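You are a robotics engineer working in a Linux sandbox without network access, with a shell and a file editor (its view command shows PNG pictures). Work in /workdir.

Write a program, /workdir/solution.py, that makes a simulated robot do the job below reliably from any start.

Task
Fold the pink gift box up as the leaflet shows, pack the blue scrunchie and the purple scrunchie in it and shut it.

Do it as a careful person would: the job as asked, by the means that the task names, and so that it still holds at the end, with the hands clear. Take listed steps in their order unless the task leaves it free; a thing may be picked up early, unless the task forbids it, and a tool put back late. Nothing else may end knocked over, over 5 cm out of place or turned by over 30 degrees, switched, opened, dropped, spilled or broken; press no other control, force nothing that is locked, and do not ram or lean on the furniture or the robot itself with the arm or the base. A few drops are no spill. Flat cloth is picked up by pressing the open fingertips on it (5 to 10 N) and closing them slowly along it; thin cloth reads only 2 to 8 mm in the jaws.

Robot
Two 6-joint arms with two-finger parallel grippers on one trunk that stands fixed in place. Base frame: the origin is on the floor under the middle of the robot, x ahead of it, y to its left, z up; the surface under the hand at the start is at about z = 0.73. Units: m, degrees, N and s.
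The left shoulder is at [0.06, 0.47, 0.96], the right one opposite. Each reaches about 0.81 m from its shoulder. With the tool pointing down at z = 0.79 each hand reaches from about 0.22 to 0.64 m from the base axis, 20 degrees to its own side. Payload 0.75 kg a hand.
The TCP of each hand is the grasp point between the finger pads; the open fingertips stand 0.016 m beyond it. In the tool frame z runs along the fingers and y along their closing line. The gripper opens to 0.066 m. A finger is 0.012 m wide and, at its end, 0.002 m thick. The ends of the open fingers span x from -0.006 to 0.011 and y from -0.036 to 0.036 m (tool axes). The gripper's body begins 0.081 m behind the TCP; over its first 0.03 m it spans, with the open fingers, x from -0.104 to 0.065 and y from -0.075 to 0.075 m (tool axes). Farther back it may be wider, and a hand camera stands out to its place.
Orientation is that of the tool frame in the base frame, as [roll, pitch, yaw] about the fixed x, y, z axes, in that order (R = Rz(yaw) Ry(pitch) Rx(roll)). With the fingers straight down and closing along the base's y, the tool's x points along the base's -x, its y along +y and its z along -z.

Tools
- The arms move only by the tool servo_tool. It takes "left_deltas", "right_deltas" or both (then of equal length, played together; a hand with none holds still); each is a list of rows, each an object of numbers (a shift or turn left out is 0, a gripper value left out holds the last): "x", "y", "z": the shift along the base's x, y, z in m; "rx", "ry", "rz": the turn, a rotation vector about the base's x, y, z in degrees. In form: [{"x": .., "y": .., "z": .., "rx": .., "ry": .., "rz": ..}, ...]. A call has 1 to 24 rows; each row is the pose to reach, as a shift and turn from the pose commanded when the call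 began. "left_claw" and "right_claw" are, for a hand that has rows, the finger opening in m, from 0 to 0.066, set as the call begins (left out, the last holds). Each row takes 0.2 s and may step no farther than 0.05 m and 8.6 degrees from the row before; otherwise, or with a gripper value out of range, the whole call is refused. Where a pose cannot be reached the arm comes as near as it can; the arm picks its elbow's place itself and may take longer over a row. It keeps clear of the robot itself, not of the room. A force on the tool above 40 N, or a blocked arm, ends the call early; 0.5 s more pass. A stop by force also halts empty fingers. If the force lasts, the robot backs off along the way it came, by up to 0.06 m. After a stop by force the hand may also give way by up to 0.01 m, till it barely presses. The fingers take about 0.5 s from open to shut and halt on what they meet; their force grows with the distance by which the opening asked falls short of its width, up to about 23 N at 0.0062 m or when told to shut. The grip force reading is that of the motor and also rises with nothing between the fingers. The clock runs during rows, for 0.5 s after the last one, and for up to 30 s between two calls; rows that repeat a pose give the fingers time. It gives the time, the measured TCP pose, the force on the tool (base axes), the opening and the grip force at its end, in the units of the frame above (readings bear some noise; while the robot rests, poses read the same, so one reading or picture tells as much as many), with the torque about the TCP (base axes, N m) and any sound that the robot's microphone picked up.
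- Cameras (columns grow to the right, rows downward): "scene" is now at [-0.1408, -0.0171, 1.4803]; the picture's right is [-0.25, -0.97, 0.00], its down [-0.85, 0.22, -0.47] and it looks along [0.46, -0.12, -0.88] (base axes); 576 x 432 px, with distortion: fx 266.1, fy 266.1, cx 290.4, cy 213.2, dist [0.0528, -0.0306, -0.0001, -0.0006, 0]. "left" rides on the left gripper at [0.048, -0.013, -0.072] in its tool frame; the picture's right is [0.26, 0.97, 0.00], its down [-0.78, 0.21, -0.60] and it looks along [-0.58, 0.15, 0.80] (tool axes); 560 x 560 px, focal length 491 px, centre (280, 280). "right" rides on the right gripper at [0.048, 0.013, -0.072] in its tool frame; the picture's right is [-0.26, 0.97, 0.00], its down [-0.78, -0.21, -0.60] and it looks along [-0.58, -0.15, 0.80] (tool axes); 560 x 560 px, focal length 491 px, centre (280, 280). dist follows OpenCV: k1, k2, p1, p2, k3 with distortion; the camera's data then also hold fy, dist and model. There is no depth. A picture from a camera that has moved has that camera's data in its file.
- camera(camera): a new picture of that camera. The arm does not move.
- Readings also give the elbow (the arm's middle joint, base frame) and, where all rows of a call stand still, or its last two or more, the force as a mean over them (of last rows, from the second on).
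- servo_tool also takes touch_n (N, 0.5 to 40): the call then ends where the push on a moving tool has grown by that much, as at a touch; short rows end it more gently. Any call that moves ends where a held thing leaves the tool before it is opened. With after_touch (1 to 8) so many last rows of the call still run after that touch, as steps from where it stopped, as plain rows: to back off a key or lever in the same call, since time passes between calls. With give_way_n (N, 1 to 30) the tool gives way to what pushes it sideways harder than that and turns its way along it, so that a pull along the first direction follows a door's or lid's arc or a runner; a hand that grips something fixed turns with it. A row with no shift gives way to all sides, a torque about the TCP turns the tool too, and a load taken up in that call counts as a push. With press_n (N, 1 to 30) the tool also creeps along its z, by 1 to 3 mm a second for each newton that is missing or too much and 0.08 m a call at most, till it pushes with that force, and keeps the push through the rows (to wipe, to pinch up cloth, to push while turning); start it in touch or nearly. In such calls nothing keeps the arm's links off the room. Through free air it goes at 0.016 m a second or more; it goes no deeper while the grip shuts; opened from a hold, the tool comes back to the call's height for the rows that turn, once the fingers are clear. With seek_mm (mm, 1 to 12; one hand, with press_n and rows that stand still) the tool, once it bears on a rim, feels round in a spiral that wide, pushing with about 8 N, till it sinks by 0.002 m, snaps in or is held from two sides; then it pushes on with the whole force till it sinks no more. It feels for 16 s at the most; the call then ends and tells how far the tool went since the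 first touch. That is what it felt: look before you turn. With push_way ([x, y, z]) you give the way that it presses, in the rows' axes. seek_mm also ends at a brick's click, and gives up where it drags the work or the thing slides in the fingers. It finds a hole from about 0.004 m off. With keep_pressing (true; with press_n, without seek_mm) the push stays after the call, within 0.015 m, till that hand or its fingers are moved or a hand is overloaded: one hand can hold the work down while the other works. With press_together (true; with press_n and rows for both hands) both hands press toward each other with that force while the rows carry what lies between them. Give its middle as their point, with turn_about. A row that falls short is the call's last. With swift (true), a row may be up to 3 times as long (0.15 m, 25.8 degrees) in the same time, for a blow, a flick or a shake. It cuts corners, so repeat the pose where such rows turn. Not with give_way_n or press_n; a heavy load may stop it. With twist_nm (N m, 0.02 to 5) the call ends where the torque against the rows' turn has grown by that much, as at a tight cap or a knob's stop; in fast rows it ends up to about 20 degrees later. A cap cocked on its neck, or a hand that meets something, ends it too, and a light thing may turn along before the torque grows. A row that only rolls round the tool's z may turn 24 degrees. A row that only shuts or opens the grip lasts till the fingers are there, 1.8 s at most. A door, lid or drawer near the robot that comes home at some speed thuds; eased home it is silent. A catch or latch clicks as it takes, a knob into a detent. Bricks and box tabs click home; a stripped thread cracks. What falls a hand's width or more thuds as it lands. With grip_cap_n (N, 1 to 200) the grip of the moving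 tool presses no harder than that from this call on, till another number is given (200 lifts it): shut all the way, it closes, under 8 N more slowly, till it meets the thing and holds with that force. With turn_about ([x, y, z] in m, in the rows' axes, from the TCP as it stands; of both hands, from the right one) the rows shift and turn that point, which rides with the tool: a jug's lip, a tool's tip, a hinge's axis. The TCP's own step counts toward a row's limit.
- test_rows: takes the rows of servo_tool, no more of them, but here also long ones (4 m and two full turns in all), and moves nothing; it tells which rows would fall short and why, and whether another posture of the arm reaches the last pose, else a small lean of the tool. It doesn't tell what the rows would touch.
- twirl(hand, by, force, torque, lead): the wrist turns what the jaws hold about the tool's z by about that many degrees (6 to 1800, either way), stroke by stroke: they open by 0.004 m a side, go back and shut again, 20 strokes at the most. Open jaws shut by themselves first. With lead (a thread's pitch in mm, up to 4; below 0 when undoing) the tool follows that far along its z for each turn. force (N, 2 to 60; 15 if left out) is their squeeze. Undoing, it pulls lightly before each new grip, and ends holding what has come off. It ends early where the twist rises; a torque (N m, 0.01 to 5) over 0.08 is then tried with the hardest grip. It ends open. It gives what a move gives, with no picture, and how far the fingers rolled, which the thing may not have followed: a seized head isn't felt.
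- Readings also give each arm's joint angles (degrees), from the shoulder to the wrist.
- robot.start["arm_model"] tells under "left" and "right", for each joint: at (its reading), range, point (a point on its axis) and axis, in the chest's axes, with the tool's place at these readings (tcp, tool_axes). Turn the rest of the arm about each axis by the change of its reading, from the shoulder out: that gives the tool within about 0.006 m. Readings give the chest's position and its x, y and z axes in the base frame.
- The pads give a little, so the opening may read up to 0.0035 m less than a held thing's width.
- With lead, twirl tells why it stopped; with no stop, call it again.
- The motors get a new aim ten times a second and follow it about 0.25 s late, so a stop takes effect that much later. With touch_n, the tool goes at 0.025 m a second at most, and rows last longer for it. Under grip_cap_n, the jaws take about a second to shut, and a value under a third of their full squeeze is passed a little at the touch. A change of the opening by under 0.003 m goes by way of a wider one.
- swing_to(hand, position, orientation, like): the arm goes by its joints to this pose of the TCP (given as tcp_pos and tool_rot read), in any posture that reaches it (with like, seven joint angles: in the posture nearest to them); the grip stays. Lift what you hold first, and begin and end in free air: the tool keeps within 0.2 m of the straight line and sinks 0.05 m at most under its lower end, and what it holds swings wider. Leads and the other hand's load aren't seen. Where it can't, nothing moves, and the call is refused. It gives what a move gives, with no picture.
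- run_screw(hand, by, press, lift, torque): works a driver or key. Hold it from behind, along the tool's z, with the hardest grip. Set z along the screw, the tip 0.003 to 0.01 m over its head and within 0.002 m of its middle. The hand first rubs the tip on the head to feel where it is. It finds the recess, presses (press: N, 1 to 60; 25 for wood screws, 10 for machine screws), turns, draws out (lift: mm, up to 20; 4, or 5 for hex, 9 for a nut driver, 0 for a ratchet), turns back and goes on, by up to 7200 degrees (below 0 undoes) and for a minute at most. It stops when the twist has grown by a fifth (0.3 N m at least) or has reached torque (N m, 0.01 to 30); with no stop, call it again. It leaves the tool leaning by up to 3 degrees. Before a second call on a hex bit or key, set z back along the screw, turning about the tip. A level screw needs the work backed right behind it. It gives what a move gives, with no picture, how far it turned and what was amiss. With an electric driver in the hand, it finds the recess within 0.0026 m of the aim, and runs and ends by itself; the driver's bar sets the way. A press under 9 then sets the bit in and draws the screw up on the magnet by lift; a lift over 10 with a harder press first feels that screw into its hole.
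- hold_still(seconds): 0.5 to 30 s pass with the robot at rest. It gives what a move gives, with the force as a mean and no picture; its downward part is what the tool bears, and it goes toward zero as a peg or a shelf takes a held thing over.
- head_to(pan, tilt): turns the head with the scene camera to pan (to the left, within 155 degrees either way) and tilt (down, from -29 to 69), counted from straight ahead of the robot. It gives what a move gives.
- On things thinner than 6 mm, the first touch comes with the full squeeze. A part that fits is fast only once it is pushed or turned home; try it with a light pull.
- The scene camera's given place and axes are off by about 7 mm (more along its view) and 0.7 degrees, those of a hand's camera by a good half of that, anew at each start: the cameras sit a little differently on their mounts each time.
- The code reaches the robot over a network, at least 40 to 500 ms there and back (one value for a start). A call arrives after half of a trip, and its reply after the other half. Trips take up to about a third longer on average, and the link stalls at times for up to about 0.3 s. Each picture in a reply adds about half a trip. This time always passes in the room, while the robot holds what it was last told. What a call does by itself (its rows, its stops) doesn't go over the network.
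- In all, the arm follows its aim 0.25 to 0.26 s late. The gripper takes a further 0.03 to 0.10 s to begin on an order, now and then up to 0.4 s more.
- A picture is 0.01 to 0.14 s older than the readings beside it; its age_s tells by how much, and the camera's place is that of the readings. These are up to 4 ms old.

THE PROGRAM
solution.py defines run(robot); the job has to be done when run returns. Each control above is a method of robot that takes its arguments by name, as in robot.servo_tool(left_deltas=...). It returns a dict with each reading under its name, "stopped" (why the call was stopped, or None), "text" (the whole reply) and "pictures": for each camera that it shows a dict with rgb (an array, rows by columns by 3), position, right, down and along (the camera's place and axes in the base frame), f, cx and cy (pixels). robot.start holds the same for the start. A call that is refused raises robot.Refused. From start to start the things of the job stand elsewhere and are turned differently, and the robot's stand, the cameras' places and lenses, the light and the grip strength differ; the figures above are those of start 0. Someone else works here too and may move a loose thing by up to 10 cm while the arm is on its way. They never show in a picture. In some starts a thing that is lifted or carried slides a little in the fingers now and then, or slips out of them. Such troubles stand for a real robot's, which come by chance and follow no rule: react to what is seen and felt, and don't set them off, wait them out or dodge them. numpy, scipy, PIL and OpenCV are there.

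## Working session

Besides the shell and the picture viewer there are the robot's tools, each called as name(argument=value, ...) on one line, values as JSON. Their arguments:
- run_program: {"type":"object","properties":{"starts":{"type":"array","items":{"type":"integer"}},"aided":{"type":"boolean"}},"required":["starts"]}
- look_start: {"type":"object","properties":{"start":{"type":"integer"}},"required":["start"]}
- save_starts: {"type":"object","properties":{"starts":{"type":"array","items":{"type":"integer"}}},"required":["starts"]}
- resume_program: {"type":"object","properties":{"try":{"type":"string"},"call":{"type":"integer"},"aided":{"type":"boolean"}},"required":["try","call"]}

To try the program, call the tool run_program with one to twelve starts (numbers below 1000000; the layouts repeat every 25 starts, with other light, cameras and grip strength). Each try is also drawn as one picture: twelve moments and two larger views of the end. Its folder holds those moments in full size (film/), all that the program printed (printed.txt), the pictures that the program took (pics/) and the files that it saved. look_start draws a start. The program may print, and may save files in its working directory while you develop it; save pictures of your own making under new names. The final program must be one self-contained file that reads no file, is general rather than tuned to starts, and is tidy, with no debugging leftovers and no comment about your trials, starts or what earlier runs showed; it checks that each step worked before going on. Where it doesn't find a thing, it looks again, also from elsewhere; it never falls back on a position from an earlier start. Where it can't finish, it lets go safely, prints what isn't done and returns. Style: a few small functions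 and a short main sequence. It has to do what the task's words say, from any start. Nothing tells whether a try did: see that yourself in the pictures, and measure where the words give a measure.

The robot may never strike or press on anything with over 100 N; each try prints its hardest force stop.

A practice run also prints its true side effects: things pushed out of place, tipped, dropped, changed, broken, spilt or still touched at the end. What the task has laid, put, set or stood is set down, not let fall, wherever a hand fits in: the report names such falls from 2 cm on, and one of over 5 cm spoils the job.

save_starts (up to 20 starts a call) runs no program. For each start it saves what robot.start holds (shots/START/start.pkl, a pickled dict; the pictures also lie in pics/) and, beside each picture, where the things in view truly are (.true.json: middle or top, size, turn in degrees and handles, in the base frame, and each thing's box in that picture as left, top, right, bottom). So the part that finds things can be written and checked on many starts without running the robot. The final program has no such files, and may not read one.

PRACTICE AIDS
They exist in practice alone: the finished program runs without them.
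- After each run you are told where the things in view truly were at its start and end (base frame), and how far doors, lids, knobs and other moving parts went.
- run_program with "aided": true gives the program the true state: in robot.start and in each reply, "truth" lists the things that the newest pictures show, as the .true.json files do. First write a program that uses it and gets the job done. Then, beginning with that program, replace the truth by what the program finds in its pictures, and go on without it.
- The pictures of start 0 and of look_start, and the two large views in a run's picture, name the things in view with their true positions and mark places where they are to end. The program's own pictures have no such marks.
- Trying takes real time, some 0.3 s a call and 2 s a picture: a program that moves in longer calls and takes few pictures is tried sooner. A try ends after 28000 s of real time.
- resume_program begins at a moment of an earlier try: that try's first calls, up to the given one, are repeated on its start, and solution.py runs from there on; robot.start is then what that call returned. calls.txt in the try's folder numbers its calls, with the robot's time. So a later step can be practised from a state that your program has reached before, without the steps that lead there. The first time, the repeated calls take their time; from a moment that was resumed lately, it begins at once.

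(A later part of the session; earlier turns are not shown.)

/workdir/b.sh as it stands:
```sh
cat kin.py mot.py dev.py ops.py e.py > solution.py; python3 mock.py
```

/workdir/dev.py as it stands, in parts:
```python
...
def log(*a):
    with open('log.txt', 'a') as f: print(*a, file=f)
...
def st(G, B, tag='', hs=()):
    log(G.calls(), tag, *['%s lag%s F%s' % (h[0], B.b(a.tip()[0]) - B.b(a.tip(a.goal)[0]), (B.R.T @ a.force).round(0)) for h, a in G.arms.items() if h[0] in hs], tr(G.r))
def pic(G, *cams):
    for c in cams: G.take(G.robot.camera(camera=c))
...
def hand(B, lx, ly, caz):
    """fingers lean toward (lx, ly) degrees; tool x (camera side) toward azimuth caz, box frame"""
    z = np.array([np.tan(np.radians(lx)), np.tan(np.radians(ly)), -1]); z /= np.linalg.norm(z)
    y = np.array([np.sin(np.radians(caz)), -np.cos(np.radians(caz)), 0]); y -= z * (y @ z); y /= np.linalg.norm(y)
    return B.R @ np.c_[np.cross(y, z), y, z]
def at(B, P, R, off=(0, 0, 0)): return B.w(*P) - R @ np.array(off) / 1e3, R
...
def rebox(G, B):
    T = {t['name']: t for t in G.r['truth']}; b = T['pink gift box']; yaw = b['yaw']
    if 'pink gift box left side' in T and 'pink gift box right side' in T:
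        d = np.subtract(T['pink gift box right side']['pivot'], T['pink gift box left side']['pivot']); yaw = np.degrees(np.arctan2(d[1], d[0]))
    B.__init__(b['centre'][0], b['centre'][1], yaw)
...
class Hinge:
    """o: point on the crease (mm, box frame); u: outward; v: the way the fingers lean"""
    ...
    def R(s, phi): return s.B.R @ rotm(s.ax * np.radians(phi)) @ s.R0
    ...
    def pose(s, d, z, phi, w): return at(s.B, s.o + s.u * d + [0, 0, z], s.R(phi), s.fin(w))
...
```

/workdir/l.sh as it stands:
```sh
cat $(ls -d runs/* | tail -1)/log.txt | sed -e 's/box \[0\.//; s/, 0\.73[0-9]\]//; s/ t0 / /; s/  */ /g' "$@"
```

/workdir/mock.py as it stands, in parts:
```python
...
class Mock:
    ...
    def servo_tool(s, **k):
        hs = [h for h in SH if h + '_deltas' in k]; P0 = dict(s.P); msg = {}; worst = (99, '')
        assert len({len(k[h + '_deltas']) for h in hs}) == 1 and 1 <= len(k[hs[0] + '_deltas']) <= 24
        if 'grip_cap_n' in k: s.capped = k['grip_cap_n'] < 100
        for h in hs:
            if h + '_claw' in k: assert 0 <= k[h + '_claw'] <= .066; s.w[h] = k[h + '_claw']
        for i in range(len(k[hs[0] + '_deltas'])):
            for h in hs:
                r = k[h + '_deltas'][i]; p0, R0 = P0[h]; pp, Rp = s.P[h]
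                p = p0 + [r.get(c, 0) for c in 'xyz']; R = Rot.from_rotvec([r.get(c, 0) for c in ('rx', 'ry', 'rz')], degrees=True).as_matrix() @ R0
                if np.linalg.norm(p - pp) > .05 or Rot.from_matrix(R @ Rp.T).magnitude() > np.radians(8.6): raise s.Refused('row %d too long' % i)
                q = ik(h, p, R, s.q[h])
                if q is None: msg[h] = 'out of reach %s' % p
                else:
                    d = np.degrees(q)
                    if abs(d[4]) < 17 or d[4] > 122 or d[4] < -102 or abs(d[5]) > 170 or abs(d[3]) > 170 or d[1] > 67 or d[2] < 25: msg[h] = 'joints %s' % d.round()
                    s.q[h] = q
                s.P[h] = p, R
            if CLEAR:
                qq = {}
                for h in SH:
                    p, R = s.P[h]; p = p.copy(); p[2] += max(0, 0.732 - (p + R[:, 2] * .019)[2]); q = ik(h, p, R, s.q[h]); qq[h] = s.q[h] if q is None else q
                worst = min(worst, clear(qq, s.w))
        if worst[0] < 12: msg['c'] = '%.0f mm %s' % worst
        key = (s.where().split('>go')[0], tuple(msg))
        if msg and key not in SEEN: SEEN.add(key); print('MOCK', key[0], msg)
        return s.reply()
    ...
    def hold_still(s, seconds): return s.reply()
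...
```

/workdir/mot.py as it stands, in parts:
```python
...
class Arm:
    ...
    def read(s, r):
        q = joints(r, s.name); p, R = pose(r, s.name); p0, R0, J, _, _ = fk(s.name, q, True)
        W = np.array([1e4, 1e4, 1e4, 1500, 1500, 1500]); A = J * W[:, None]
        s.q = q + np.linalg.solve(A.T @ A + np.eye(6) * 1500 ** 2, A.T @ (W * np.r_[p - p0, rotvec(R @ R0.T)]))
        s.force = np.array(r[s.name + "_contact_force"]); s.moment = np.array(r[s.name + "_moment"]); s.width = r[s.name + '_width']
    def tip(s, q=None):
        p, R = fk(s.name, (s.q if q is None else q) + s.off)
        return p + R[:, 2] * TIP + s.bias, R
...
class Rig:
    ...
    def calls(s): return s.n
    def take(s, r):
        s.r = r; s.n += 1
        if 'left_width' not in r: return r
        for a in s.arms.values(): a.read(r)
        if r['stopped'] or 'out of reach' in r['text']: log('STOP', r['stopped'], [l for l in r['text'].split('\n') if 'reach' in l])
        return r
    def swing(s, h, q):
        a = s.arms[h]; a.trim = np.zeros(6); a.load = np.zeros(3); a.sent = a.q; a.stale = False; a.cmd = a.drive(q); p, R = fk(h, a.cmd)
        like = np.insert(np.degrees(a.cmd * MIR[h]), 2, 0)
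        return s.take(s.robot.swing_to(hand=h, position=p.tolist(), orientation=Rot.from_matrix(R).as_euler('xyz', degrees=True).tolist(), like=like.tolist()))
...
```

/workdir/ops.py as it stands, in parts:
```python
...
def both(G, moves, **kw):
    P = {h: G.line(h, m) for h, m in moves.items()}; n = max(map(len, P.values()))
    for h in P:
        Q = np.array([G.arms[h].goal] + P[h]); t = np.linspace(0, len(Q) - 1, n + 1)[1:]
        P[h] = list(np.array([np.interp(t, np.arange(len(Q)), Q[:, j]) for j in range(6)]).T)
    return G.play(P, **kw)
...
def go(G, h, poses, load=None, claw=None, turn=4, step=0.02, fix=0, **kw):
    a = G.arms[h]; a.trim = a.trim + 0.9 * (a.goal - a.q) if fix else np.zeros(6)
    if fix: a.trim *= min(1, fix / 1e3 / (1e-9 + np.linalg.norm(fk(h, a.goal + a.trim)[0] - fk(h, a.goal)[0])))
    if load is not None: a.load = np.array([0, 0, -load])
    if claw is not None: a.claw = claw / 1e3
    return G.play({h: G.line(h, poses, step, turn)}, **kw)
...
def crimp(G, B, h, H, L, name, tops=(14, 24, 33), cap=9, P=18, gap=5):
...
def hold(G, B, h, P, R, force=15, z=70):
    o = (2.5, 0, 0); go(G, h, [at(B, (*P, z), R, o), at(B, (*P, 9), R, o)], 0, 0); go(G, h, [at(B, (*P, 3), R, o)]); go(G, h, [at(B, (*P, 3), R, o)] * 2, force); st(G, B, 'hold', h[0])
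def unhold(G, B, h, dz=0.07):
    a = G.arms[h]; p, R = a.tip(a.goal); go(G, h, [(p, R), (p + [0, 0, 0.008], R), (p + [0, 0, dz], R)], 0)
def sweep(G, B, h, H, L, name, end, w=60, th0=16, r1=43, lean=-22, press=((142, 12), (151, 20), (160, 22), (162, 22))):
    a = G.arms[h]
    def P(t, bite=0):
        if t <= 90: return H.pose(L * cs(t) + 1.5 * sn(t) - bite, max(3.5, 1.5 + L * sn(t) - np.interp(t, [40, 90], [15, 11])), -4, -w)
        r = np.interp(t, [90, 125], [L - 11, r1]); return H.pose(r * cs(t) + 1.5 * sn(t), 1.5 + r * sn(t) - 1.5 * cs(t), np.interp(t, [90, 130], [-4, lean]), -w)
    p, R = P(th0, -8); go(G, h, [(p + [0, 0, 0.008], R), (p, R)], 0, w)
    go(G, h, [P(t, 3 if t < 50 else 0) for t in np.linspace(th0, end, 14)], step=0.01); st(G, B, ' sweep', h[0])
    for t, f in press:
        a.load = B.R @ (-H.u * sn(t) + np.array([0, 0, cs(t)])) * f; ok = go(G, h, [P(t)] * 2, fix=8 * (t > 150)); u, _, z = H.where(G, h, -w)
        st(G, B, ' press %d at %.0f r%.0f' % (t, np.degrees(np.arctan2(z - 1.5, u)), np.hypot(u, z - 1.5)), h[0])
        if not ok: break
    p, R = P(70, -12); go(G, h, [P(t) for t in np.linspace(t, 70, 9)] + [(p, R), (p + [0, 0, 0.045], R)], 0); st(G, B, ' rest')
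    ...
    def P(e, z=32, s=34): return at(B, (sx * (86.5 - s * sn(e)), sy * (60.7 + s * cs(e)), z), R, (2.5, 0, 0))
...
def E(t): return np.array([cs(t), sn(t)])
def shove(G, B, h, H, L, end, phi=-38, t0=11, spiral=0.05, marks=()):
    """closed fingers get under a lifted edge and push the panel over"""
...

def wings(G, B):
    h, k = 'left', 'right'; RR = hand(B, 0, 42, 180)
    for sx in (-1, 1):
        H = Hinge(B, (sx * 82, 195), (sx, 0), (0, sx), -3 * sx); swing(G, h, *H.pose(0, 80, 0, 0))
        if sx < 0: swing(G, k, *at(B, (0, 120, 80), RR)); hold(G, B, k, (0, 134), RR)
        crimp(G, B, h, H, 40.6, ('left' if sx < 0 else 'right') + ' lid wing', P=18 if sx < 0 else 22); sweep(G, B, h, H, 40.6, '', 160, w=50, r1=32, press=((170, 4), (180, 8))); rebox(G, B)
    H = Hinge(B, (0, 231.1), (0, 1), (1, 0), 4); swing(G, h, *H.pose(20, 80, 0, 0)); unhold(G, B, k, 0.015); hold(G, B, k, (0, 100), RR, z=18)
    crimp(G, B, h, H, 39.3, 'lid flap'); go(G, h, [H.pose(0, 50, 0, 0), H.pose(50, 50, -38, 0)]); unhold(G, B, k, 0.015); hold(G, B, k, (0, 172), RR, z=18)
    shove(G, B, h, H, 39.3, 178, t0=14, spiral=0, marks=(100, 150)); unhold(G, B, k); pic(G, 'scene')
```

resume_program(try="runs/038_start0", call=182, aided=true)

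```text
start 0: the program ran to its end; ended at 414 s after 89 calls; force stops 1, the hardest at 40 N; side effects: none; picture: runs/040_start0/film.png
truly, at the start (base frame, m): pink gift box middle [0.405, -0.042, 0.731], turned 16.0 degrees; blue scrunchie middle [0.563, 0.213, 0.739], turned -127.0 degrees; pink gift box inside top [0.404, -0.041, 0.733], turned 16.0 degrees; purple scrunchie middle [0.506, -0.358, 0.739], turned -65.0 degrees; pink gift box lid middle [0.357, 0.123, 0.731], turned to -0.0 degrees (shut 90.0, open 0.0); pink gift box lid flap middle [0.336, 0.199, 0.731], turned to 0.0 degrees (shut 90.0, open 0.0); pink gift box left lid wing middle [0.26, 0.098, 0.731], turned to 0.0 degrees (shut 90.0, open 0.0); pink gift box back wall middle [0.38, 0.043, 0.731], turned to -0.0 degrees (shut 90.0, open 0.0); pink gift box inner wall middle [0.445, -0.181, 0.731], turned to -0.0 degrees (shut 90.0, open 0.0); pink gift box right lid wing middle [0.453, 0.154, 0.731], turned to 0.0 degrees (shut 90.0, open 0.0); pink gift box wall top middle [0.437, -0.154, 0.731], turned to -0.0 degrees (shut 90.0, open 0.0); pink gift box left back ear middle [0.274, 0.012, 0.731], turned to 0.0 degrees (shut 90.0, open 0.0); pink gift box left front ear middle [0.323, -0.159, 0.731], turned to -0.0 degrees (shut 90.0, open 0.0); pink gift box front wall middle [0.429, -0.128, 0.731], turned to -0.0 degrees (shut 90.0, open 0.0); pink gift box right back ear middle [0.487, 0.073, 0.731], turned to 0.0 degrees (shut 90.0, open 0.0); pink gift box left side middle [0.298, -0.073, 0.731], turned to -0.0 degrees (shut 90.0, open 0.0)
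truly, at the end (base frame, m): pink gift box middle [0.381, -0.04, 0.732], turned -4.0 degrees; blue scrunchie middle [0.563, 0.213, 0.739], turned -127.0 degrees; pink gift box inside top [0.381, -0.039, 0.733], turned -4.0 degrees; pink gift box lid flap middle [0.399, 0.19, 0.752], turned to 90.3 degrees (shut 90.0, open 0.0); pink gift box lid middle [0.395, 0.131, 0.731], turned to 0.0 degrees (shut 90.0, open 0.0); pink gift box back wall middle [0.388, 0.048, 0.732], turned to -0.0 degrees (shut 90.0, open 0.0); pink gift box left back ear middle [0.326, 0.037, 0.756], turned to 64.9 degrees (shut 90.0, open 0.0); pink gift box right back ear middle [0.448, 0.026, 0.756], turned to 67.3 degrees (shut 90.0, open 0.0); pink gift box left lid wing middle [0.295, 0.142, 0.735], turned to 11.1 degrees (shut 90.0, open 0.0); pink gift box right lid wing middle [0.494, 0.127, 0.736], turned to 13.1 degrees (shut 90.0, open 0.0); pink gift box left side middle [0.295, -0.034, 0.756], turned to 90.2 degrees (shut 90.0, open 0.0); pink gift box right side middle [0.467, -0.047, 0.756], turned to 90.2 degrees (shut 90.0, open 0.0); pink gift box wall top middle [0.377, -0.101, 0.781], turned to 82.0 degrees (shut 90.0, open 0.0); pink gift box inner wall middle [0.377, -0.097, 0.757], turned to 97.1 degrees (shut 90.0, open 0.0); pink gift box front wall middle [0.376, -0.105, 0.756], turned to 89.5 degrees (shut 90.0, open 0.0); blue shorts middle [0.401, 0.521, 0.748], its own corners (two of the hem, then the upper outer ends) [[0.413, 0.638, 0.76], [0.401, 0.49, 0.731], [0.39, 0.564, 0.732], [0.453, 0.592, 0.766]], the middle of its top edge [0.447, 0.614, 0.732], 30% lying open
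truly, parts that move: pink gift box lid turns from 90 (shut) to 0 (open) degrees: -0 at the start, -0 to 0.1 on the way, 0 at the end; pink gift box lid flap turns from 90 (shut) to 0 (open) degrees: 0 at the start, 0 to 172 on the way, 90.3 at the end; pink gift box left lid wing turns from 90 (shut) to 0 (open) degrees: 0 at the start, 0 to 23.6 on the way, 11.1 at the end; pink gift box back wall turns from 90 (shut) to 0 (open) degrees: -0 at the start, -0.1 to -0 on the way, -0 at the end; pink gift box inner wall turns from 90 (shut) to 0 (open) degrees: -0 at the start, -0 to 97.1 on the way, 97.1 at the end; pink gift box right lid wing turns from 90 (shut) to 0 (open) degrees: 0 at the start, 0 to 41.3 on the way, 13.1 at the end; pink gift box wall top turns from 90 (shut) to 0 (open) degrees: -0 at the start, -0 to 82.3 on the way, 82 at the end; pink gift box left back ear turns from 90 (shut) to 0 (open) degrees: 0 at the start, 0 to 65.1 on the way, 64.9 at the end
```

```bash
cd /workdir; sh l.sh -e 's/Ls=.*I=[0-9]*//'
```

```text
7 hold r lag[-0.5 1.9 2.1] F[ 7. 11. 12.] 376, -0.037 -4.0 
 level [-0.2 -0.1]
 shut 0.6/w55.1/g9/F15/[-14.4 -1.3 2.6]
 ease 4.5/w54.9/g9/F19/[-14.1 -1.3 2.7]
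 crimp 14 23.6/w53.6/g8/F18/[-13.5 -1.4 2.8]
 crimp 24 11.1/w38.8/g0/F12/[-7.4 0.4 4.2]
STOP stopped in row 3 (left hand): the force on the tool passed its limit at 40 N (the readings are from after the stop) (hand on the other arm); the commanded pose is now the measured one []
 crimp 33 11.1/w37.8/g0/F5/[-11.8 7.4 7.7]
STOP stopped in row 3 (left hand): the arm was blocked (hand on the other arm); the commanded pose is now the measured one []
29 crimped 387, -0.047 -5.0  Lw=11
31 sweep l lag[0.1 0.9 0. ] F[-5. 6. 4.] 387, -0.047 -5.0  Lw=11
32 press 170 at 170 r31 l lag[-0.8 1.3 -2. ] F[-6. 6. 4.] 387, -0.047 -5.0  Lw=11
33 press 180 at 176 r33 l lag[0.5 0.8 1. ] F[-4. 4. 10.] 387, -0.047 -5.0  Lw=11
34 rest 387, -0.047 -5.0  Lw=11
 level [-0.3 0.7]
 shut 1.3/w51.2/g6/F2/[-14. -0.2 3.3]
 ease 4.3/w48.4/g8/F11/[-12.1 0.2 2.9]
 crimp 14 21.1/w47.1/g8/F10/[-13.8 1.6 3.3]
 crimp 24 33.2/w45.9/g7/F11/[-14.1 2.1 4.2]
 crimp 33 41.3/w41.7/g7/F8/[-12.1 3.3 5.3]
51 crimped 382, -0.042 -4.0  Lw=11 Rw=16
53 sweep l lag[ 0.6 -1.8 1.3] F[17. -9. -5.] 382, -0.042 -4.0  Lw=11 Rw=13
54 press 170 at 177 r35 l lag[-3.6 0.5 -5.1] F[ 9. -5. 6.] 382, -0.042 -4.0  Lw=11 Rw=13
55 press 180 at 177 r33 l lag[-0.7 0.5 0.5] F[-17. 9. 6.] 382, -0.042 -4.0  Lw=11 Rw=13
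56 rest 382, -0.042 -4.0  Lw=11 Rw=13
61 hold r lag[0.8 0.3 1.9] F[ 5. 5. 14.] 382, -0.041 -4.0  Lw=11 Rw=13
 level [0.2 1. ]
 shut 0.8/w55.2/g8/F12/[-15. -0.5 3. ]
 ease 5.0/w55.0/g8/F20/[-15. -0.5 2.9]
 crimp 14 22.9/w53.7/g9/F16/[-14.3 -0.8 3.4]
 crimp 24 36.7/w52.1/g8/F16/[-13.9 -0.7 3.7]
 crimp 33 47.7/w48.5/g8/F18/[-11.5 -1. 4.4]
77 crimped 382, -0.041 -4.0  flap=20 Lw=11 Rw=13
82 hold r lag[0.4 1.1 2.3] F[ 2. 3. 13.] 382, -0.04 -4.0  flap=20 Lw=11 Rw=13
84 shove 100 l lag[ 2.8 5.8 -1.4] F[-7. 9. 5.] 381, -0.041 -4.0  flap=82 Lw=11 Rw=13
85 shove 150 l lag[2.8 2.9 1.3] F[-6. 7. 8.] 381, -0.041 -4.0  flap=144 Lw=11 Rw=13
86 shove 178 l lag[3.2 2.2 3.7] F[-7. 8. 12.] 381, -0.041 -4.0  flap=172 Lw=11 Rw=13
87 rest 381, -0.041 -4.0  flap=90 Lw=11 Rw=13
```

```bash
cd /workdir; sed -i 's/worst\[0\] < 12/worst[0] < 22/g' mock.py; python3 - <<'E'
s=open('ops.py').read()
i=s.index('def wings')
s=s[:i]+'''def wings(G, B):
    h, k = 'left', 'right'; RR = hand(B, 0, 42, 180)
    for sx in (-1, 1):
        H = Hinge(B, (sx * 82, 197), (sx, 0), (0, 1), -3)
        if sx < 0: swing(G, h, *H.pose(0, 80, 0, 0)); swing(G, k, *at(B, (25, 120, 80), RR)); hold(G, B, k, (25, 126), RR)
        else: go(G, h, [H.pose(0, 80, 0, 0)]); unhold(G, B, k, 0.015); hold(G, B, k, (-25, 126), RR, z=18)
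        crimp(G, B, h, H, 40.6, ('left' if sx < 0 else 'right') + ' lid wing', P=18 if sx < 0 else 22); sweep(G, B, h, H, 40.6, '', 160, w=50, r1=32, lean=-10, bite=5, press=((170, 4), (180, 8))); rebox(G, B)
    H = Hinge(B, (0, 231.1), (0, 1), (1, 0), 4); swing(G, h, *H.pose(20, 80, 0, 0)); unhold(G, B, k, 0.015); hold(G, B, k, (0, 92), RR, z=18)
    crimp(G, B, h, H, 39.3, 'lid flap'); go(G, h, [H.pose(0, 50, 0, 0), H.pose(50, 50, -38, 0)]); unhold(G, B, k, 0.015); hold(G, B, k, (0, 172), RR, z=18)
    shove(G, B, h, H, 39.3, 178, t0=14, spiral=0, marks=(100, 150)); unhold(G, B, k); pic(G, 'scene')
'''
s=s.replace("r1=43, lean=-22,","r1=43, lean=-22, bite=3,").replace("P(t, 3 if t < 50 else 0)","P(t, bite if t < 50 else 0)")
open('ops.py','w').write(s)
E
sh b.sh
```

```text
MOCK run:345>wings:318>crimp:228>level:223 {'c': '15 mm left rail plate'}
MOCK run:345>wings:318>sweep:251 {'c': '22 mm left rail plate'}
MOCK run:345>wings:318>sweep:257 {'c': '21 mm R rail - L cube'}
MOCK run:345>wings:317>unhold:245 {'c': '11 mm R rail - L cube'}
MOCK run:345>wings:319>hold:243 {'c': '22 mm right rail table'}
MOCK run:345>wings:320>crimp:228 {'c': '22 mm right rail table'}
MOCK run:345>wings:320>crimp:228>level:223 {'c': '22 mm right rail table'}
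MOCK run:345>wings:320>crimp:228>level:224 {'c': '22 mm right rail table'}
MOCK run:345>wings:320>crimp:231 {'c': '22 mm right rail table'}
MOCK run:345>wings:320>crimp:232 {'c': '22 mm right rail table'}
MOCK run:345>wings:320>crimp:233 {'c': '22 mm right rail table'}
MOCK run:345>wings:320>crimp:235 {'c': '22 mm right rail table'}
MOCK run:345>wings:320>crimp:238 {'c': '22 mm right rail table'}
MOCK run:345>wings:320>crimp:239 {'c': '22 mm right rail table'}
MOCK run:345>wings:320 {'c': '22 mm right rail table'}
mock ok 122 calls
```

```bash
cd /workdir; sed -i "s/worst\[0\] < 22/worst[0] < 20/g" mock.py; python3 - <<'E'
s=open('ops.py').read()
s=s.replace("else: go(G, h, [H.pose(0, 80, 0, 0)]); unhold(G, B, k, 0.015);","else: go(G, h, [at(B, (0, 240, 70), H.R(0))]); unhold(G, B, k, 0.015);").replace("hold(G, B, k, (0, 92), RR","hold(G, B, k, (0, 100), RR")
open('ops.py','w').write(s)
E
sh b.sh
```

```text
MOCK run:345>wings:318>crimp:228>level:223 {'c': '15 mm left rail plate'}
mock ok 122 calls
```

resume_program(try="runs/038_start0", call=182, aided=true)

```text
start 0: the program ran to its end; ended at 406 s after 86 calls; force stops 0; side effects: none; picture: runs/041_start0/film.png
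truly, at the start (base frame, m): pink gift box middle [0.405, -0.042, 0.731], turned 16.0 degrees; blue scrunchie middle [0.563, 0.213, 0.739], turned -127.0 degrees; pink gift box inside top [0.404, -0.041, 0.733], turned 16.0 degrees; purple scrunchie middle [0.506, -0.358, 0.739], turned -65.0 degrees; pink gift box lid middle [0.357, 0.123, 0.731], turned to -0.0 degrees (shut 90.0, open 0.0); pink gift box lid flap middle [0.336, 0.199, 0.731], turned to 0.0 degrees (shut 90.0, open 0.0); pink gift box left lid wing middle [0.26, 0.098, 0.731], turned to 0.0 degrees (shut 90.0, open 0.0); pink gift box back wall middle [0.38, 0.043, 0.731], turned to -0.0 degrees (shut 90.0, open 0.0); pink gift box inner wall middle [0.445, -0.181, 0.731], turned to -0.0 degrees (shut 90.0, open 0.0); pink gift box right lid wing middle [0.453, 0.154, 0.731], turned to 0.0 degrees (shut 90.0, open 0.0); pink gift box wall top middle [0.437, -0.154, 0.731], turned to -0.0 degrees (shut 90.0, open 0.0); pink gift box left back ear middle [0.274, 0.012, 0.731], turned to 0.0 degrees (shut 90.0, open 0.0); pink gift box left front ear middle [0.323, -0.159, 0.731], turned to -0.0 degrees (shut 90.0, open 0.0); pink gift box front wall middle [0.429, -0.128, 0.731], turned to -0.0 degrees (shut 90.0, open 0.0); pink gift box right back ear middle [0.487, 0.073, 0.731], turned to 0.0 degrees (shut 90.0, open 0.0); pink gift box left side middle [0.298, -0.073, 0.731], turned to -0.0 degrees (shut 90.0, open 0.0)
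truly, at the end (base frame, m): pink gift box middle [0.376, -0.038, 0.732], turned -3.0 degrees; blue scrunchie middle [0.563, 0.213, 0.739], turned -127.0 degrees; pink gift box inside top [0.376, -0.037, 0.733], turned -3.0 degrees; pink gift box lid flap middle [0.389, 0.192, 0.752], turned to 89.8 degrees (shut 90.0, open 0.0); pink gift box lid middle [0.386, 0.134, 0.731], turned to 0.0 degrees (shut 90.0, open 0.0); pink gift box left lid wing middle [0.305, 0.141, 0.75], turned to 92.8 degrees (shut 90.0, open 0.0); pink gift box right lid wing middle [0.467, 0.132, 0.75], turned to 92.8 degrees (shut 90.0, open 0.0); pink gift box back wall middle [0.381, 0.05, 0.732], turned to -0.0 degrees (shut 90.0, open 0.0); pink gift box left back ear middle [0.316, 0.041, 0.756], turned to 56.4 degrees (shut 90.0, open 0.0); pink gift box left side middle [0.289, -0.033, 0.756], turned to 89.0 degrees (shut 90.0, open 0.0); pink gift box right side middle [0.462, -0.043, 0.756], turned to 91.2 degrees (shut 90.0, open 0.0); pink gift box wall top middle [0.372, -0.099, 0.781], turned to 81.9 degrees (shut 90.0, open 0.0); pink gift box inner wall middle [0.373, -0.096, 0.757], turned to 97.2 degrees (shut 90.0, open 0.0); pink gift box front wall middle [0.372, -0.103, 0.756], turned to 89.5 degrees (shut 90.0, open 0.0); blue shorts middle [0.401, 0.521, 0.748], its own corners (two of the hem, then the upper outer ends) [[0.413, 0.638, 0.76], [0.401, 0.49, 0.731], [0.39, 0.564, 0.732], [0.453, 0.592, 0.766]], the middle of its top edge [0.447, 0.614, 0.732], 30% lying open; folded blue shorts middle [0.638, 0.512, 0.737], turned -91.0 degrees
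truly, parts that move: pink gift box lid turns from 90 (shut) to 0 (open) degrees: -0 at the start, -0.1 to 0.1 on the way, 0 at the end; pink gift box lid flap turns from 90 (shut) to 0 (open) degrees: 0 at the start, 0 to 172 on the way, 89.8 at the end; pink gift box left lid wing turns from 90 (shut) to 0 (open) degrees: 0 at the start, 0 to 172 on the way, 92.8 at the end; pink gift box back wall turns from 90 (shut) to 0 (open) degrees: -0 at the start, -0.1 to 7.3 on the way, -0 at the end; pink gift box inner wall turns from 90 (shut) to 0 (open) degrees: -0 at the start, -0 to 97.2 on the way, 97.2 at the end; pink gift box right lid wing turns from 90 (shut) to 0 (open) degrees: 0 at the start, 0 to 172 on the way, 92.8 at the end; pink gift box wall top turns from 90 (shut) to 0 (open) degrees: -0 at the start, -0 to 82.3 on the way, 81.9 at the end; pink gift box left back ear turns from 90 (shut) to 0 (open) degrees: 0 at the start, 0 to 65.2 on the way, 56.4 at the end
```

```bash
cd /workdir; sh l.sh -e 's/Ls=.*I=[0-9]*//'
```

```text
7 hold r lag[-0.7 9.1 19.7] F[ 7. 10. 23.] 377, -0.038 -4.0 t7  B=7
 level [-0.6 0.3]
 shut 0.1/w55.3/g8/F12/[-15.4 2.2 3. ]
 ease 4.2/w55.1/g8/F20/[-15.3 2.3 2.7]
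 crimp 14 23.4/w53.8/g8/F17/[-14.5 2.5 2.9]
 crimp 24 37.0/w52.0/g7/F18/[-13.8 2.9 3.3]
 crimp 33 15.0/w36.2/g0/F10/[-11.1 2.1 3.8]
23 crimped 377, -0.038 -4.0 t5  B=5 Lw=15
25 sweep l lag[-1.6 -0.3 0.6] F[-8. 5. 6.] 377, -0.038 -5.0 t4  B=4 Lw=154
26 press 170 at 169 r31 l lag[-0.8 -0.1 -1. ] F[-7. 5. 7.] 377, -0.038 -5.0 t4  B=4 Lw=170
27 press 180 at 171 r32 l lag[-0.8 -0.1 3.4] F[-14. 9. 17.] 377, -0.038 -5.0 t4  B=4 Lw=172
28 rest 377, -0.038 -5.0 t4  B=4 Lw=93
33 hold r lag[1. 1.2 2. ] F[ 6. 7. 14.] 375, -0.039 -4.0  Lw=93
 level [0. 0.7]
 shut 0.5/w50.2/g8/F7/[-14.8 -0. 3. ]
 ease 3.9/w49.7/g9/F14/[-14.2 -0.2 2.9]
 crimp 14 20.8/w48.7/g9/F11/[-14.2 0.2 3.5]
 crimp 24 10.4/w35.5/g0/F11/[-13.2 1.3 4.1]
48 crimped 375, -0.038 -4.0  Lw=93 Rw=10
50 sweep l lag[5.2 0.3 4. ] F[ 6. -2. 7.] 377, -0.037 -3.0  Lw=93 Rw=135
51 press 170 at 171 r32 l lag[ 0.1 0.2 -1.8] F[ 7. -3. 6.] 377, -0.038 -3.0  Lw=93 Rw=171
52 press 180 at 172 r31 l lag[1.4 0.1 2.8] F[ 6. -1. 15.] 377, -0.038 -3.0  Lw=93 Rw=172
53 rest 377, -0.038 -3.0  Lw=93 Rw=93
58 hold r lag[ 0.8 -0. 1.9] F[ 3. 6. 13.] 377, -0.037 -3.0  Lw=93 Rw=93
 level [0.3 0.8]
 shut 0.5/w55.6/g9/F12/[-16. -0.9 2.8]
 ease 4.5/w55.5/g8/F17/[-16. -0.9 2.8]
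 crimp 14 22.5/w54.2/g8/F17/[-15.3 -0.7 3.2]
 crimp 24 36.2/w52.4/g8/F18/[-14.7 -1.1 3.6]
 crimp 33 47.3/w48.9/g7/F18/[-12.4 -1.3 4. ]
74 crimped 376, -0.038 -3.0  flap=20 Lw=93 Rw=93
79 hold r lag[-0.5 1.3 2.5] F[10. 14. 12.] 377, -0.038 -3.0  flap=20 Lw=93 Rw=93
81 shove 100 l lag[ 1.6 5.1 -1.4] F[-7. 9. 5.] 376, -0.038 -3.0  flap=79 Lw=93 Rw=93
82 shove 150 l lag[1.7 0.6 0.9] F[-7. 7. 9.] 376, -0.039 -3.0  flap=145 Lw=93 Rw=93
83 shove 178 l lag[2. 0.7 3.5] F[-11. 11. 14.] 376, -0.039 -3.0  flap=172 Lw=93 Rw=93
84 rest 376, -0.039 -3.0  flap=90 Lw=93 Rw=93
```

```bash
cd /workdir; python3 - <<'E'
s=open('ops.py').read()
i=s.index('def wings')
s=s[:i]+'''def wings(G, B):
    h, k = 'left', 'right'; RR = hand(B, 0, 40, 180)
    for sx in (-1, 1):
        H = Hinge(B, (sx * 82, 197), (sx, 0), (0, 1), -5)
        if sx < 0: swing(G, h, *H.pose(0, 80, 0, 0)); swing(G, k, *at(B, (10, 120, 80), RR)); hold(G, B, k, (10, 122), RR)
        crimp(G, B, h, H, 40.6, ('left' if sx < 0 else 'right') + ' lid wing', P=18 if sx < 0 else 22); sweep(G, B, h, H, 40.6, '', 160, w=50, r1=32, lean=-10, bite=5, press=((170, 4), (180, 8))); rebox(G, B)
    H = Hinge(B, (0, 231.1), (0, 1), (1, 0), 4); swing(G, h, *H.pose(20, 80, 0, 0)); unhold(G, B, k, 0.015); hold(G, B, k, (8, 100), RR, z=18)
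    crimp(G, B, h, H, 39.3, 'lid flap'); go(G, h, [H.pose(0, 50, 0, 0), H.pose(50, 50, -38, 0)]); unhold(G, B, k, 0.015); hold(G, B, k, (8, 172), RR, z=18)
    shove(G, B, h, H, 39.3, 146, t0=14, spiral=0, marks=(100,)); unhold(G, B, k); pic(G, 'scene'); log('MARK', G.calls())
def lid(G, B, f0=72):
    h, k = 'left', 'right'; RR = hand(B, 0, 42, 180); o = (2.5, 0, 0); rebox(G, B)
    go(G, k, [at(B, (0, -60, 90), RR, o), at(B, (0, -60, 60), RR, o)], 0, 0); go(G, k, [at(B, (0, -60, 52), RR, o)]); go(G, k, [at(B, (0, -60, 52), RR, o)] * 2, 15); st(G, B, 'ridge', 'r')
    H = Hinge(B, (0, 64.1), (0, 1), (1, 0), 8)
    def P(t): u, z = 167 * E(t) + 24 * E(t + f0) + [0, 1.5]; return H.pose(u, z, t + f0 - 90, 0)
    p, R = P(0); go(G, h, [(p - R[:, 2] * 0.04, R), (p, R)], 0, 40); go(G, h, [(p, R)] * 4, 0, 0); st(G, B, 'pinched %.1f' % (G.arms[h].width * 1e3), 'lr')
    go(G, h, [P(t) for t in np.linspace(0, 45, 8)]); st(G, B, 'lifted', 'lr'); go(G, h, [P(t) for t in np.linspace(45, 21, 4)])
    p, R = P(21); go(G, h, [(p, R)] * 2 + [(p - R[:, 2] * 0.035, R)], 0, 50); st(G, B, 'rest')
    w = 44; phi = -40; sl = 61
    def Q(u, z): u, z = np.array([u, z]) - 2 * E(140); return H.pose(u, z, phi, w)
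    def S(t):
        n = E(t - 90) * 1.5 + [0, 1.5]
        return 167 * E(t) + n - 25 * E(sl) if t < sl else np.interp(t, [sl, 90], [142, 94]) * E(t) + n
    def T(a): return np.interp(a, [0, 60], [45, 35]) * E(90 + a) + 1.5 * E(a) + [0, 50.5]
    go(G, h, [Q(185, 125), Q(*S(14) + [20, 15]), Q(*S(14))], 0, w)
    for ts in ((20, 30, 40, 50, 60), (70, 80, 90)): go(G, h, [Q(*S(t)) for t in ts]); st(G, B, 'up %d' % ts[-1], 'lr')
    for ts in ((10, 20, 30), (40, 52)): go(G, h, [Q(*T(t)) for t in ts], fix=6); st(G, B, 'over %d' % ts[-1], 'lr')
    pic(G, k, 'scene'); log('MARK', G.calls())
    RR = hand(B, 0, 50, 180)
    def F(e, f, c=19, off=0):
        y, z = 118 * E(180 - e) + c * E(180 - e + f) + (1.5 + off) * E(90 - e + f) + [64.1, 50.5]; return at(B, (0, y, z), RR, o)
    p, R = G.arms[k].tip(G.arms[k].goal); go(G, k, [(p, R), (p + [0, 0, 0.006], R), at(B, (0, -95, 85), RR, o)], 0); st(G, B, 'free', 'lr')
    go(G, h, [Q(*T(60))] * 2, fix=6); go(G, k, [F(30, f0, off=25), F(30, f0, off=5)]); st(G, B, 'near', 'lr'); pic(G, k)
    for e, f in ((30, 85), (28, 100), (26, 112), (20, 112), (14, 108)):
        both(G, {k: [F(e, f)] * 2, h: [Q(*T(88 - e))] * 2}); st(G, B, 'tuck %d %d' % (e, f), 'lr')
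    pic(G, k); log('MARK', G.calls())
    R2 = hand(B, 0, 25, 180); go(G, k, [F(14, 108, off=12), at(B, (0, -70, 100), RR, o), at(B, (0, -40, 100), R2, o)]); st(G, B, 'off', 'lr')
    for z in (70, 60, 52): go(G, k, [at(B, (0, -42, z), R2, o)] * 2); st(G, B, 'press %s' % ('click' in G.r['text']), 'lr')
    go(G, k, [at(B, (0, -42, 52), R2, o)] * 2, 10); st(G, B, 'press %s' % ('click' in G.r['text']), 'lr'); p, R = Q(*T(76)); go(G, h, [(p + [0, 0.03, 0.05], R)]); st(G, B)
    unhold(G, B, k); G.take(G.robot.hold_still(seconds=5)); pic(G, k, 'scene'); st(G, B, 'end')
'''
open('ops.py','w').write(s)
s=open('e.py').read()
s=s.replace("wings(G, B)\n","wings(G, B); lid(G, B)\n")
open('e.py','w').write(s)
E
sh b.sh
```

```text
MOCK run:374>wings:317>crimp:228>level:223 {'c': '15 mm left rail plate'}
MOCK run:374>wings:317>sweep:257 {'c': '14 mm R rail - L cube'}
MOCK run:374>wings:317>crimp:238 {'c': '15 mm R rail - L cube'}
MOCK run:374>wings:317>sweep:252 {'c': '18 mm R rail - L cube'}
MOCK run:374>wings:319>hold:243 {'right': 'joints [54. 67. 50. 36. 38. 32.]'}
mock ok 145 calls
```

```bash
cd /workdir; sed -i 's/hold(G, B, k, (8, 172)/hold(G, B, k, (8, 160)/; s/(sx \* 82, 197), (sx, 0), (0, 1), -5/(sx * 82, 199), (sx, 0), (0, 1), -6/' ops.py; sh b.sh
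```

```text
MOCK run:374>wings:317>crimp:228>level:223 {'c': '16 mm left rail plate'}
MOCK run:374>wings:317>sweep:257 {'c': '18 mm R rail - L cube'}
MOCK run:374>wings:317>crimp:238 {'c': '19 mm R rail - L cube'}
mock ok 145 calls
```

resume_program(try="runs/038_start0", call=182, aided=true)

```text
start 0: the program ran to its end; ended at 472 s after 129 calls; force stops 2, the hardest at 40 N; side effects: order box flap is still touched; picture: runs/042_start0/film.png
truly, at the start (base frame, m): pink gift box middle [0.405, -0.042, 0.731], turned 16.0 degrees; blue scrunchie middle [0.563, 0.213, 0.739], turned -127.0 degrees; pink gift box inside top [0.404, -0.041, 0.733], turned 16.0 degrees; purple scrunchie middle [0.506, -0.358, 0.739], turned -65.0 degrees; pink gift box lid middle [0.357, 0.123, 0.731], turned to -0.0 degrees (shut 90.0, open 0.0); pink gift box lid flap middle [0.336, 0.199, 0.731], turned to 0.0 degrees (shut 90.0, open 0.0); pink gift box left lid wing middle [0.26, 0.098, 0.731], turned to 0.0 degrees (shut 90.0, open 0.0); pink gift box back wall middle [0.38, 0.043, 0.731], turned to -0.0 degrees (shut 90.0, open 0.0); pink gift box inner wall middle [0.445, -0.181, 0.731], turned to -0.0 degrees (shut 90.0, open 0.0); pink gift box right lid wing middle [0.453, 0.154, 0.731], turned to 0.0 degrees (shut 90.0, open 0.0); pink gift box wall top middle [0.437, -0.154, 0.731], turned to -0.0 degrees (shut 90.0, open 0.0); pink gift box left back ear middle [0.274, 0.012, 0.731], turned to 0.0 degrees (shut 90.0, open 0.0); pink gift box left front ear middle [0.323, -0.159, 0.731], turned to -0.0 degrees (shut 90.0, open 0.0); pink gift box front wall middle [0.429, -0.128, 0.731], turned to -0.0 degrees (shut 90.0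, open 0.0); pink gift box right back ear middle [0.487, 0.073, 0.731], turned to 0.0 degrees (shut 90.0, open 0.0); pink gift box left side middle [0.298, -0.073, 0.731], turned to -0.0 degrees (shut 90.0, open 0.0)
truly, at the end (base frame, m): pink gift box middle [0.382, -0.043, 0.731], turned -4.0 degrees; pink gift box inside top [0.382, -0.041, 0.733], turned -4.0 degrees; purple scrunchie middle [0.506, -0.358, 0.739], turned -65.0 degrees; pink gift box lid flap middle [0.386, 0.017, 0.841], turned to 82.9 degrees (shut 90.0, open 0.0); pink gift box lid middle [0.388, 0.054, 0.788], turned to 106.5 degrees (shut 90.0, open 0.0); pink gift box wall top middle [0.378, -0.104, 0.781], turned to 81.4 degrees (shut 90.0, open 0.0); pink gift box left lid wing middle [0.31, 0.041, 0.786], turned to 106.0 degrees (shut 90.0, open 0.0); pink gift box right lid wing middle [0.464, 0.031, 0.786], turned to 106.1 degrees (shut 90.0, open 0.0); pink gift box back wall middle [0.388, 0.046, 0.731], turned to -0.0 degrees (shut 90.0, open 0.0); pink gift box left back ear middle [0.325, 0.014, 0.756], turned to 106.4 degrees (shut 90.0, open 0.0); pink gift box inner wall middle [0.378, -0.1, 0.757], turned to 97.7 degrees (shut 90.0, open 0.0); pink gift box right back ear middle [0.446, 0.006, 0.756], turned to 106.5 degrees (shut 90.0, open 0.0); pink gift box front wall middle [0.378, -0.107, 0.756], turned to 89.5 degrees (shut 90.0, open 0.0); pink gift box left side middle [0.295, -0.037, 0.756], turned to 88.9 degrees (shut 90.0, open 0.0); pink gift box right side middle [0.469, -0.048, 0.756], turned to 89.1 degrees (shut 90.0, open 0.0); leaflet middle [0.777, -0.047, 0.863], turned -99.0 degrees
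truly, parts that move: pink gift box lid turns from 90 (shut) to 0 (open) degrees: -0 at the start, -0 to 128.4 on the way, 106.5 at the end; pink gift box lid flap turns from 90 (shut) to 0 (open) degrees: 0 at the start, 0 to 129.8 on the way, 82.9 at the end; pink gift box left lid wing turns from 90 (shut) to 0 (open) degrees: 0 at the start, 0 to 172 on the way, 106 at the end; pink gift box back wall turns from 90 (shut) to 0 (open) degrees: -0 at the start, -1.1 to 8.1 on the way, -0 at the end; pink gift box inner wall turns from 90 (shut) to 0 (open) degrees: -0 at the start, -0 to 97.7 on the way, 97.7 at the end; pink gift box right lid wing turns from 90 (shut) to 0 (open) degrees: 0 at the start, 0 to 172 on the way, 106.1 at the end; pink gift box wall top turns from 90 (shut) to 0 (open) degrees: -0 at the start, -0 to 82.3 on the way, 81.4 at the end; pink gift box left back ear turns from 90 (shut) to 0 (open) degrees: 0 at the start, 0 to 149.5 on the way, 106.4 at the end
```

```bash
cd /workdir; sh l.sh -e 's/Ls=[0-9]* Rs=[0-9]*//; s/F=[0-9]* T=[0-9]* I=[0-9]*//'
```

```text
7 hold r lag[-0.2 1.3 2. ] F[ 5. 10. 13.] 377, -0.037 -4.0  Lbe=65 
 level [-0.6 0.3]
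 shut 0.5/w56.0/g8/F12/[-15.6 0.6 3. ]
 ease 4.5/w55.8/g7/F19/[-15.3 0.4 2.7]
 crimp 14 23.8/w54.4/g8/F16/[-14.6 0.7 3.2]
 crimp 24 37.3/w51.3/g8/F17/[-12.6 0.8 3.6]
 crimp 33 48.2/w48.2/g7/F18/[-10.7 1. 4.2]
23 crimped 376, -0.038 -4.0  Lbe=65  Lw=20
25 sweep l lag[-2.8 0.3 -0.7] F[-9. 7. 6.] 376, -0.039 -5.0  Lbe=65  Lw=159
26 press 170 at 169 r31 l lag[-0.6 0.4 -1. ] F[-9. 6. 6.] 376, -0.039 -5.0  Lbe=65  Lw=172
27 press 180 at 170 r32 l lag[-0.2 0.2 4. ] F[-15. 11. 20.] 376, -0.039 -5.0  Lbe=65  Lw=172
28 rest 376, -0.039 -5.0  Lbe=65  Lw=94
 level [0. 0.8]
 shut 1.2/w52.2/g6/F3/[-13.5 -0.1 3.5]
 ease 4.5/w50.7/g9/F12/[-12.4 0.3 3. ]
 crimp 14 21.0/w49.7/g8/F10/[-13.7 1.2 3.5]
 crimp 24 33.2/w46.4/g7/F7/[-12.2 2.4 4.4]
 crimp 33 11.7/w34.8/g0/F6/[-11.7 2.6 4.7]
44 crimped 376, -0.038 -3.0  Lbe=65  Lw=94 Rw=12
46 sweep l lag[5.7 0.5 4.6] F[ 5. -1. 8.] 376, -0.038 -3.0  Lbe=65  Lw=94 Rw=139
47 press 170 at 171 r31 l lag[ 0.8 0.4 -2.2] F[10. -3. 8.] 376, -0.038 -3.0  Lbe=65  Lw=94 Rw=172
48 press 180 at 172 r31 l lag[1.8 0.3 3. ] F[ 8. -2. 15.] 376, -0.038 -3.0  Lbe=65  Lw=94 Rw=172
49 rest 376, -0.038 -3.0  Lbe=65  Lw=94 Rw=93
54 hold r lag[0.6 0.8 1.9] F[ 6. 9. 11.] 377, -0.038 -3.0  Lbe=65  Lw=94 Rw=93
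 level [0.6 0.6]
 shut 0.1/w50.2/g9/F11/[-12.2 -1. 2.6]
 ease 3.7/w50.0/g8/F18/[-12.4 -1. 2.6]
 crimp 14 3.0/w40.1/g0/F13/[-11.8 -1.1 2.9]
 shut 3.0/w50.1/g6/F16/[-8.7 -0.5 2.6]
 ease 6.1/w45.4/g10/F17/[-8.3 -0.5 2.4]
 crimp 14 22.9/w44.6/g7/F18/[-8. -0.5 3. ]
 crimp 24 34.4/w43.8/g7/F20/[-7.6 -0.4 3.2]
 crimp 33 44.6/w42.9/g7/F21/[-7.3 -0.5 3.8]
77 crimped 375, -0.041 -4.0  Lbe=65  flap=19 Lw=94 Rw=93
82 hold r lag[-1.3 0.2 2.5] F[ 4. 6. 13.] 375, -0.041 -4.0  Lbe=65  flap=19 Lw=94 Rw=93
84 shove 100 l lag[ 1.8 4.7 -1.2] F[-6. 9. 6.] 374, -0.041 -4.0  Lbe=65  flap=74 Lw=94 Rw=93
85 shove 146 l lag[2.6 3. 0.9] F[-6. 8. 8.] 374, -0.041 -4.0  Lbe=65  flap=129 Lw=94 Rw=93
86 rest 374, -0.041 -4.0  Lbe=65  flap=65 Lw=94 Rw=93
MARK 88
91 ridge r lag[ 1.6 -0.7 0.1] F[ 3. 3. 13.] 374, -0.041 -4.0  Lbe=65 Rbe=67  flap=65 Lw=94 Rw=93
93 pinched 2.0 l lag[ 0.5 -2.9 -0.7] F[-7. 2. 3.] r lag[ 1.3 -1. 0.2] F[ 1. 2. 14.] 374, -0.041 -4.0 t1  Lbe=65 Rbe=67  flap=70 Lw=93 Rw=93
94 lifted l lag[ 1.8 2.6 -1.9] F[-10. 13. -1.] r lag[ 2.5 -3.1 -0.2] F[-2. -4. 20.] 376, -0.04 -4.0 t6  Lbe=65 Rbe=68  B=8 lid=38 flap=65 Lw=93 Rw=93
96 rest 375, -0.04 -4.0 t5  Lbe=65 Rbe=68  lid=14 flap=65 Lw=93 Rw=93
STOP stopped in row 18 (left hand): the force on the tool passed its limit at 40 N (the readings are from after the stop); the commanded pose is now the measured one []
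101 up 60 l lag[2.9 3. 6.1] F[-4. 7. 1.] r lag[ 2.4 -3.8 -2.4] F[ 2. -2. 17.] 376, -0.041 -4.0  Lbe=65 Rbe=68  lid=56 flap=66 Lw=93 Rw=93
102 up 90 l lag[2.3 2.1 1.1] F[-7. 8. 4.] r lag[ 2.4 -4.2 -2.4] F[ 3. -2. 17.] 377, -0.042 -5.0  Lbe=65 Rbe=68  lid=95 flap=130 Lw=93 Rw=93
103 over 30 l lag[2.3 1.8 6. ] F[-11. 17. 14.] r lag[ 2.9 -4.6 -2.3] F[ 3. -3. 17.] 377, -0.042 -6.0  Lbe=124 Rbe=124  lid=113 flap=125 Lw=109 Rw=109
STOP stopped in row 2 (left hand): the force on the tool passed its limit at 40 N (the readings are from after the stop); the commanded pose is now the measured one []
107 over 52 l lag[ 0.1 -0.2 0.4] F[-7. 10. 7.] r lag[ 3.6 -5.1 -2.4] F[ 2. -7. 18.] 378, -0.043 -5.0  Lbe=141 Rbe=141  lid=122 flap=111 Lw=113 Rw=113
MARK 109
110 free l lag[ 1.1 -1.6 2.1] F[-7. 6. 6.] r lag[ 1.5 -0.7 0.4] F[ 6. 5. -7.] 38, -0.045 -5.0  Lbe=140 Rbe=140  lid=122 flap=110 Lw=113 Rw=113
112 near l lag[ 5.4 -6.1 20.8] F[-10. 11. 20.] r lag[-0.6 0.9 1.7] F[-6. -6. 3.] 382, -0.047 -4.0  Lbe=145 Rbe=145  lid=125 flap=105 Lw=114 Rw=114
114 tuck 30 85 l lag[ 5.2 -6.5 19.8] F[ 6. -5. 5.] r lag[-0.5 0.1 -0.1] F[-5. -5. 4.] 382, -0.047 -4.0  Lbe=145 Rbe=145  lid=125 flap=105 Lw=114 Rw=114
115 tuck 28 100 l lag[ 5.4 -6.1 20.8] F[-6. 7. 20.] r lag[-0.8 -0.2 -0.6] F[-6. -6. 2.] 382, -0.047 -4.0  Lbe=145 Rbe=145  lid=125 flap=105 Lw=114 Rw=114
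116 tuck 26 112 l lag[ 5.6 -5.7 21.7] F[-9. 11. 21.] r lag[-0.4 -0.5 -0.4] F[-4. -6. 4.] 382, -0.047 -4.0  Lbe=146 Rbe=146  lid=125 flap=105 Lw=114 Rw=114
117 tuck 20 112 l lag[ 5.4 -5.9 23.7] F[-10. 10. 23.] r lag[ 0.6 -0.8 -0.1] F[2. 3. 3.] 382, -0.047 -4.0  Lbe=149 Rbe=149  lid=127 flap=104 Lw=114 Rw=114
118 tuck 14 108 l lag[ 6.1 -6.2 26.7] F[-10. 13. 26.] r lag[ 0.9 -1.4 -1.3] F[2. 2. 4.] 383, -0.048 -4.0  Lbe=150 Rbe=150  lid=128 flap=103 Lw=114 Rw=114
MARK 119
120 off l lag[ 6.5 -6.6 26.7] F[-10. 11. 25.] r lag[ 0.1 1. -0.2] F[-7. -7. 1.] 383, -0.048 -4.0  Lbe=148 Rbe=148  lid=128 flap=102 Lw=115 Rw=115
121 press False l lag[ 6.5 -6.8 26.7] F[-10. 11. 25.] r lag[0. 0.1 1. ] F[2. 1. 3.] 383, -0.048 -4.0  Lbe=148 Rbe=148  lid=128 flap=102 Lw=116 Rw=116
122 press False l lag[ 6.7 -7. 26.7] F[-9. 11. 25.] r lag[ 0.2 -0.3 0. ] F[3. 3. 3.] 383, -0.049 -4.0  Lbe=147 Rbe=147  lid=128 flap=102 Lw=116 Rw=116
123 press False l lag[ 6.7 -7.1 26.7] F[-8. 10. 26.] r lag[-0.3 -0.9 -0.1] F[2. 1. 4.] 383, -0.049 -4.0  Lbe=147 Rbe=147  lid=128 flap=102 Lw=116 Rw=117
124 press False l lag[ 6.8 -7.2 26.7] F[-8. 10. 25.] r lag[-4. -5.4 -9.1] F[1. 1. 2.] 383, -0.049 -4.0  Lbe=147 Rbe=147  lid=128 flap=102 Lw=117 Rw=117
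125 382, -0.043 -4.0  Lbe=110 Rbe=110  lid=108 flap=83 Lw=107 Rw=107
129 end 382, -0.043 -4.0  Lbe=106 Rbe=106  lid=106 flap=83 Lw=106 Rw=106
```

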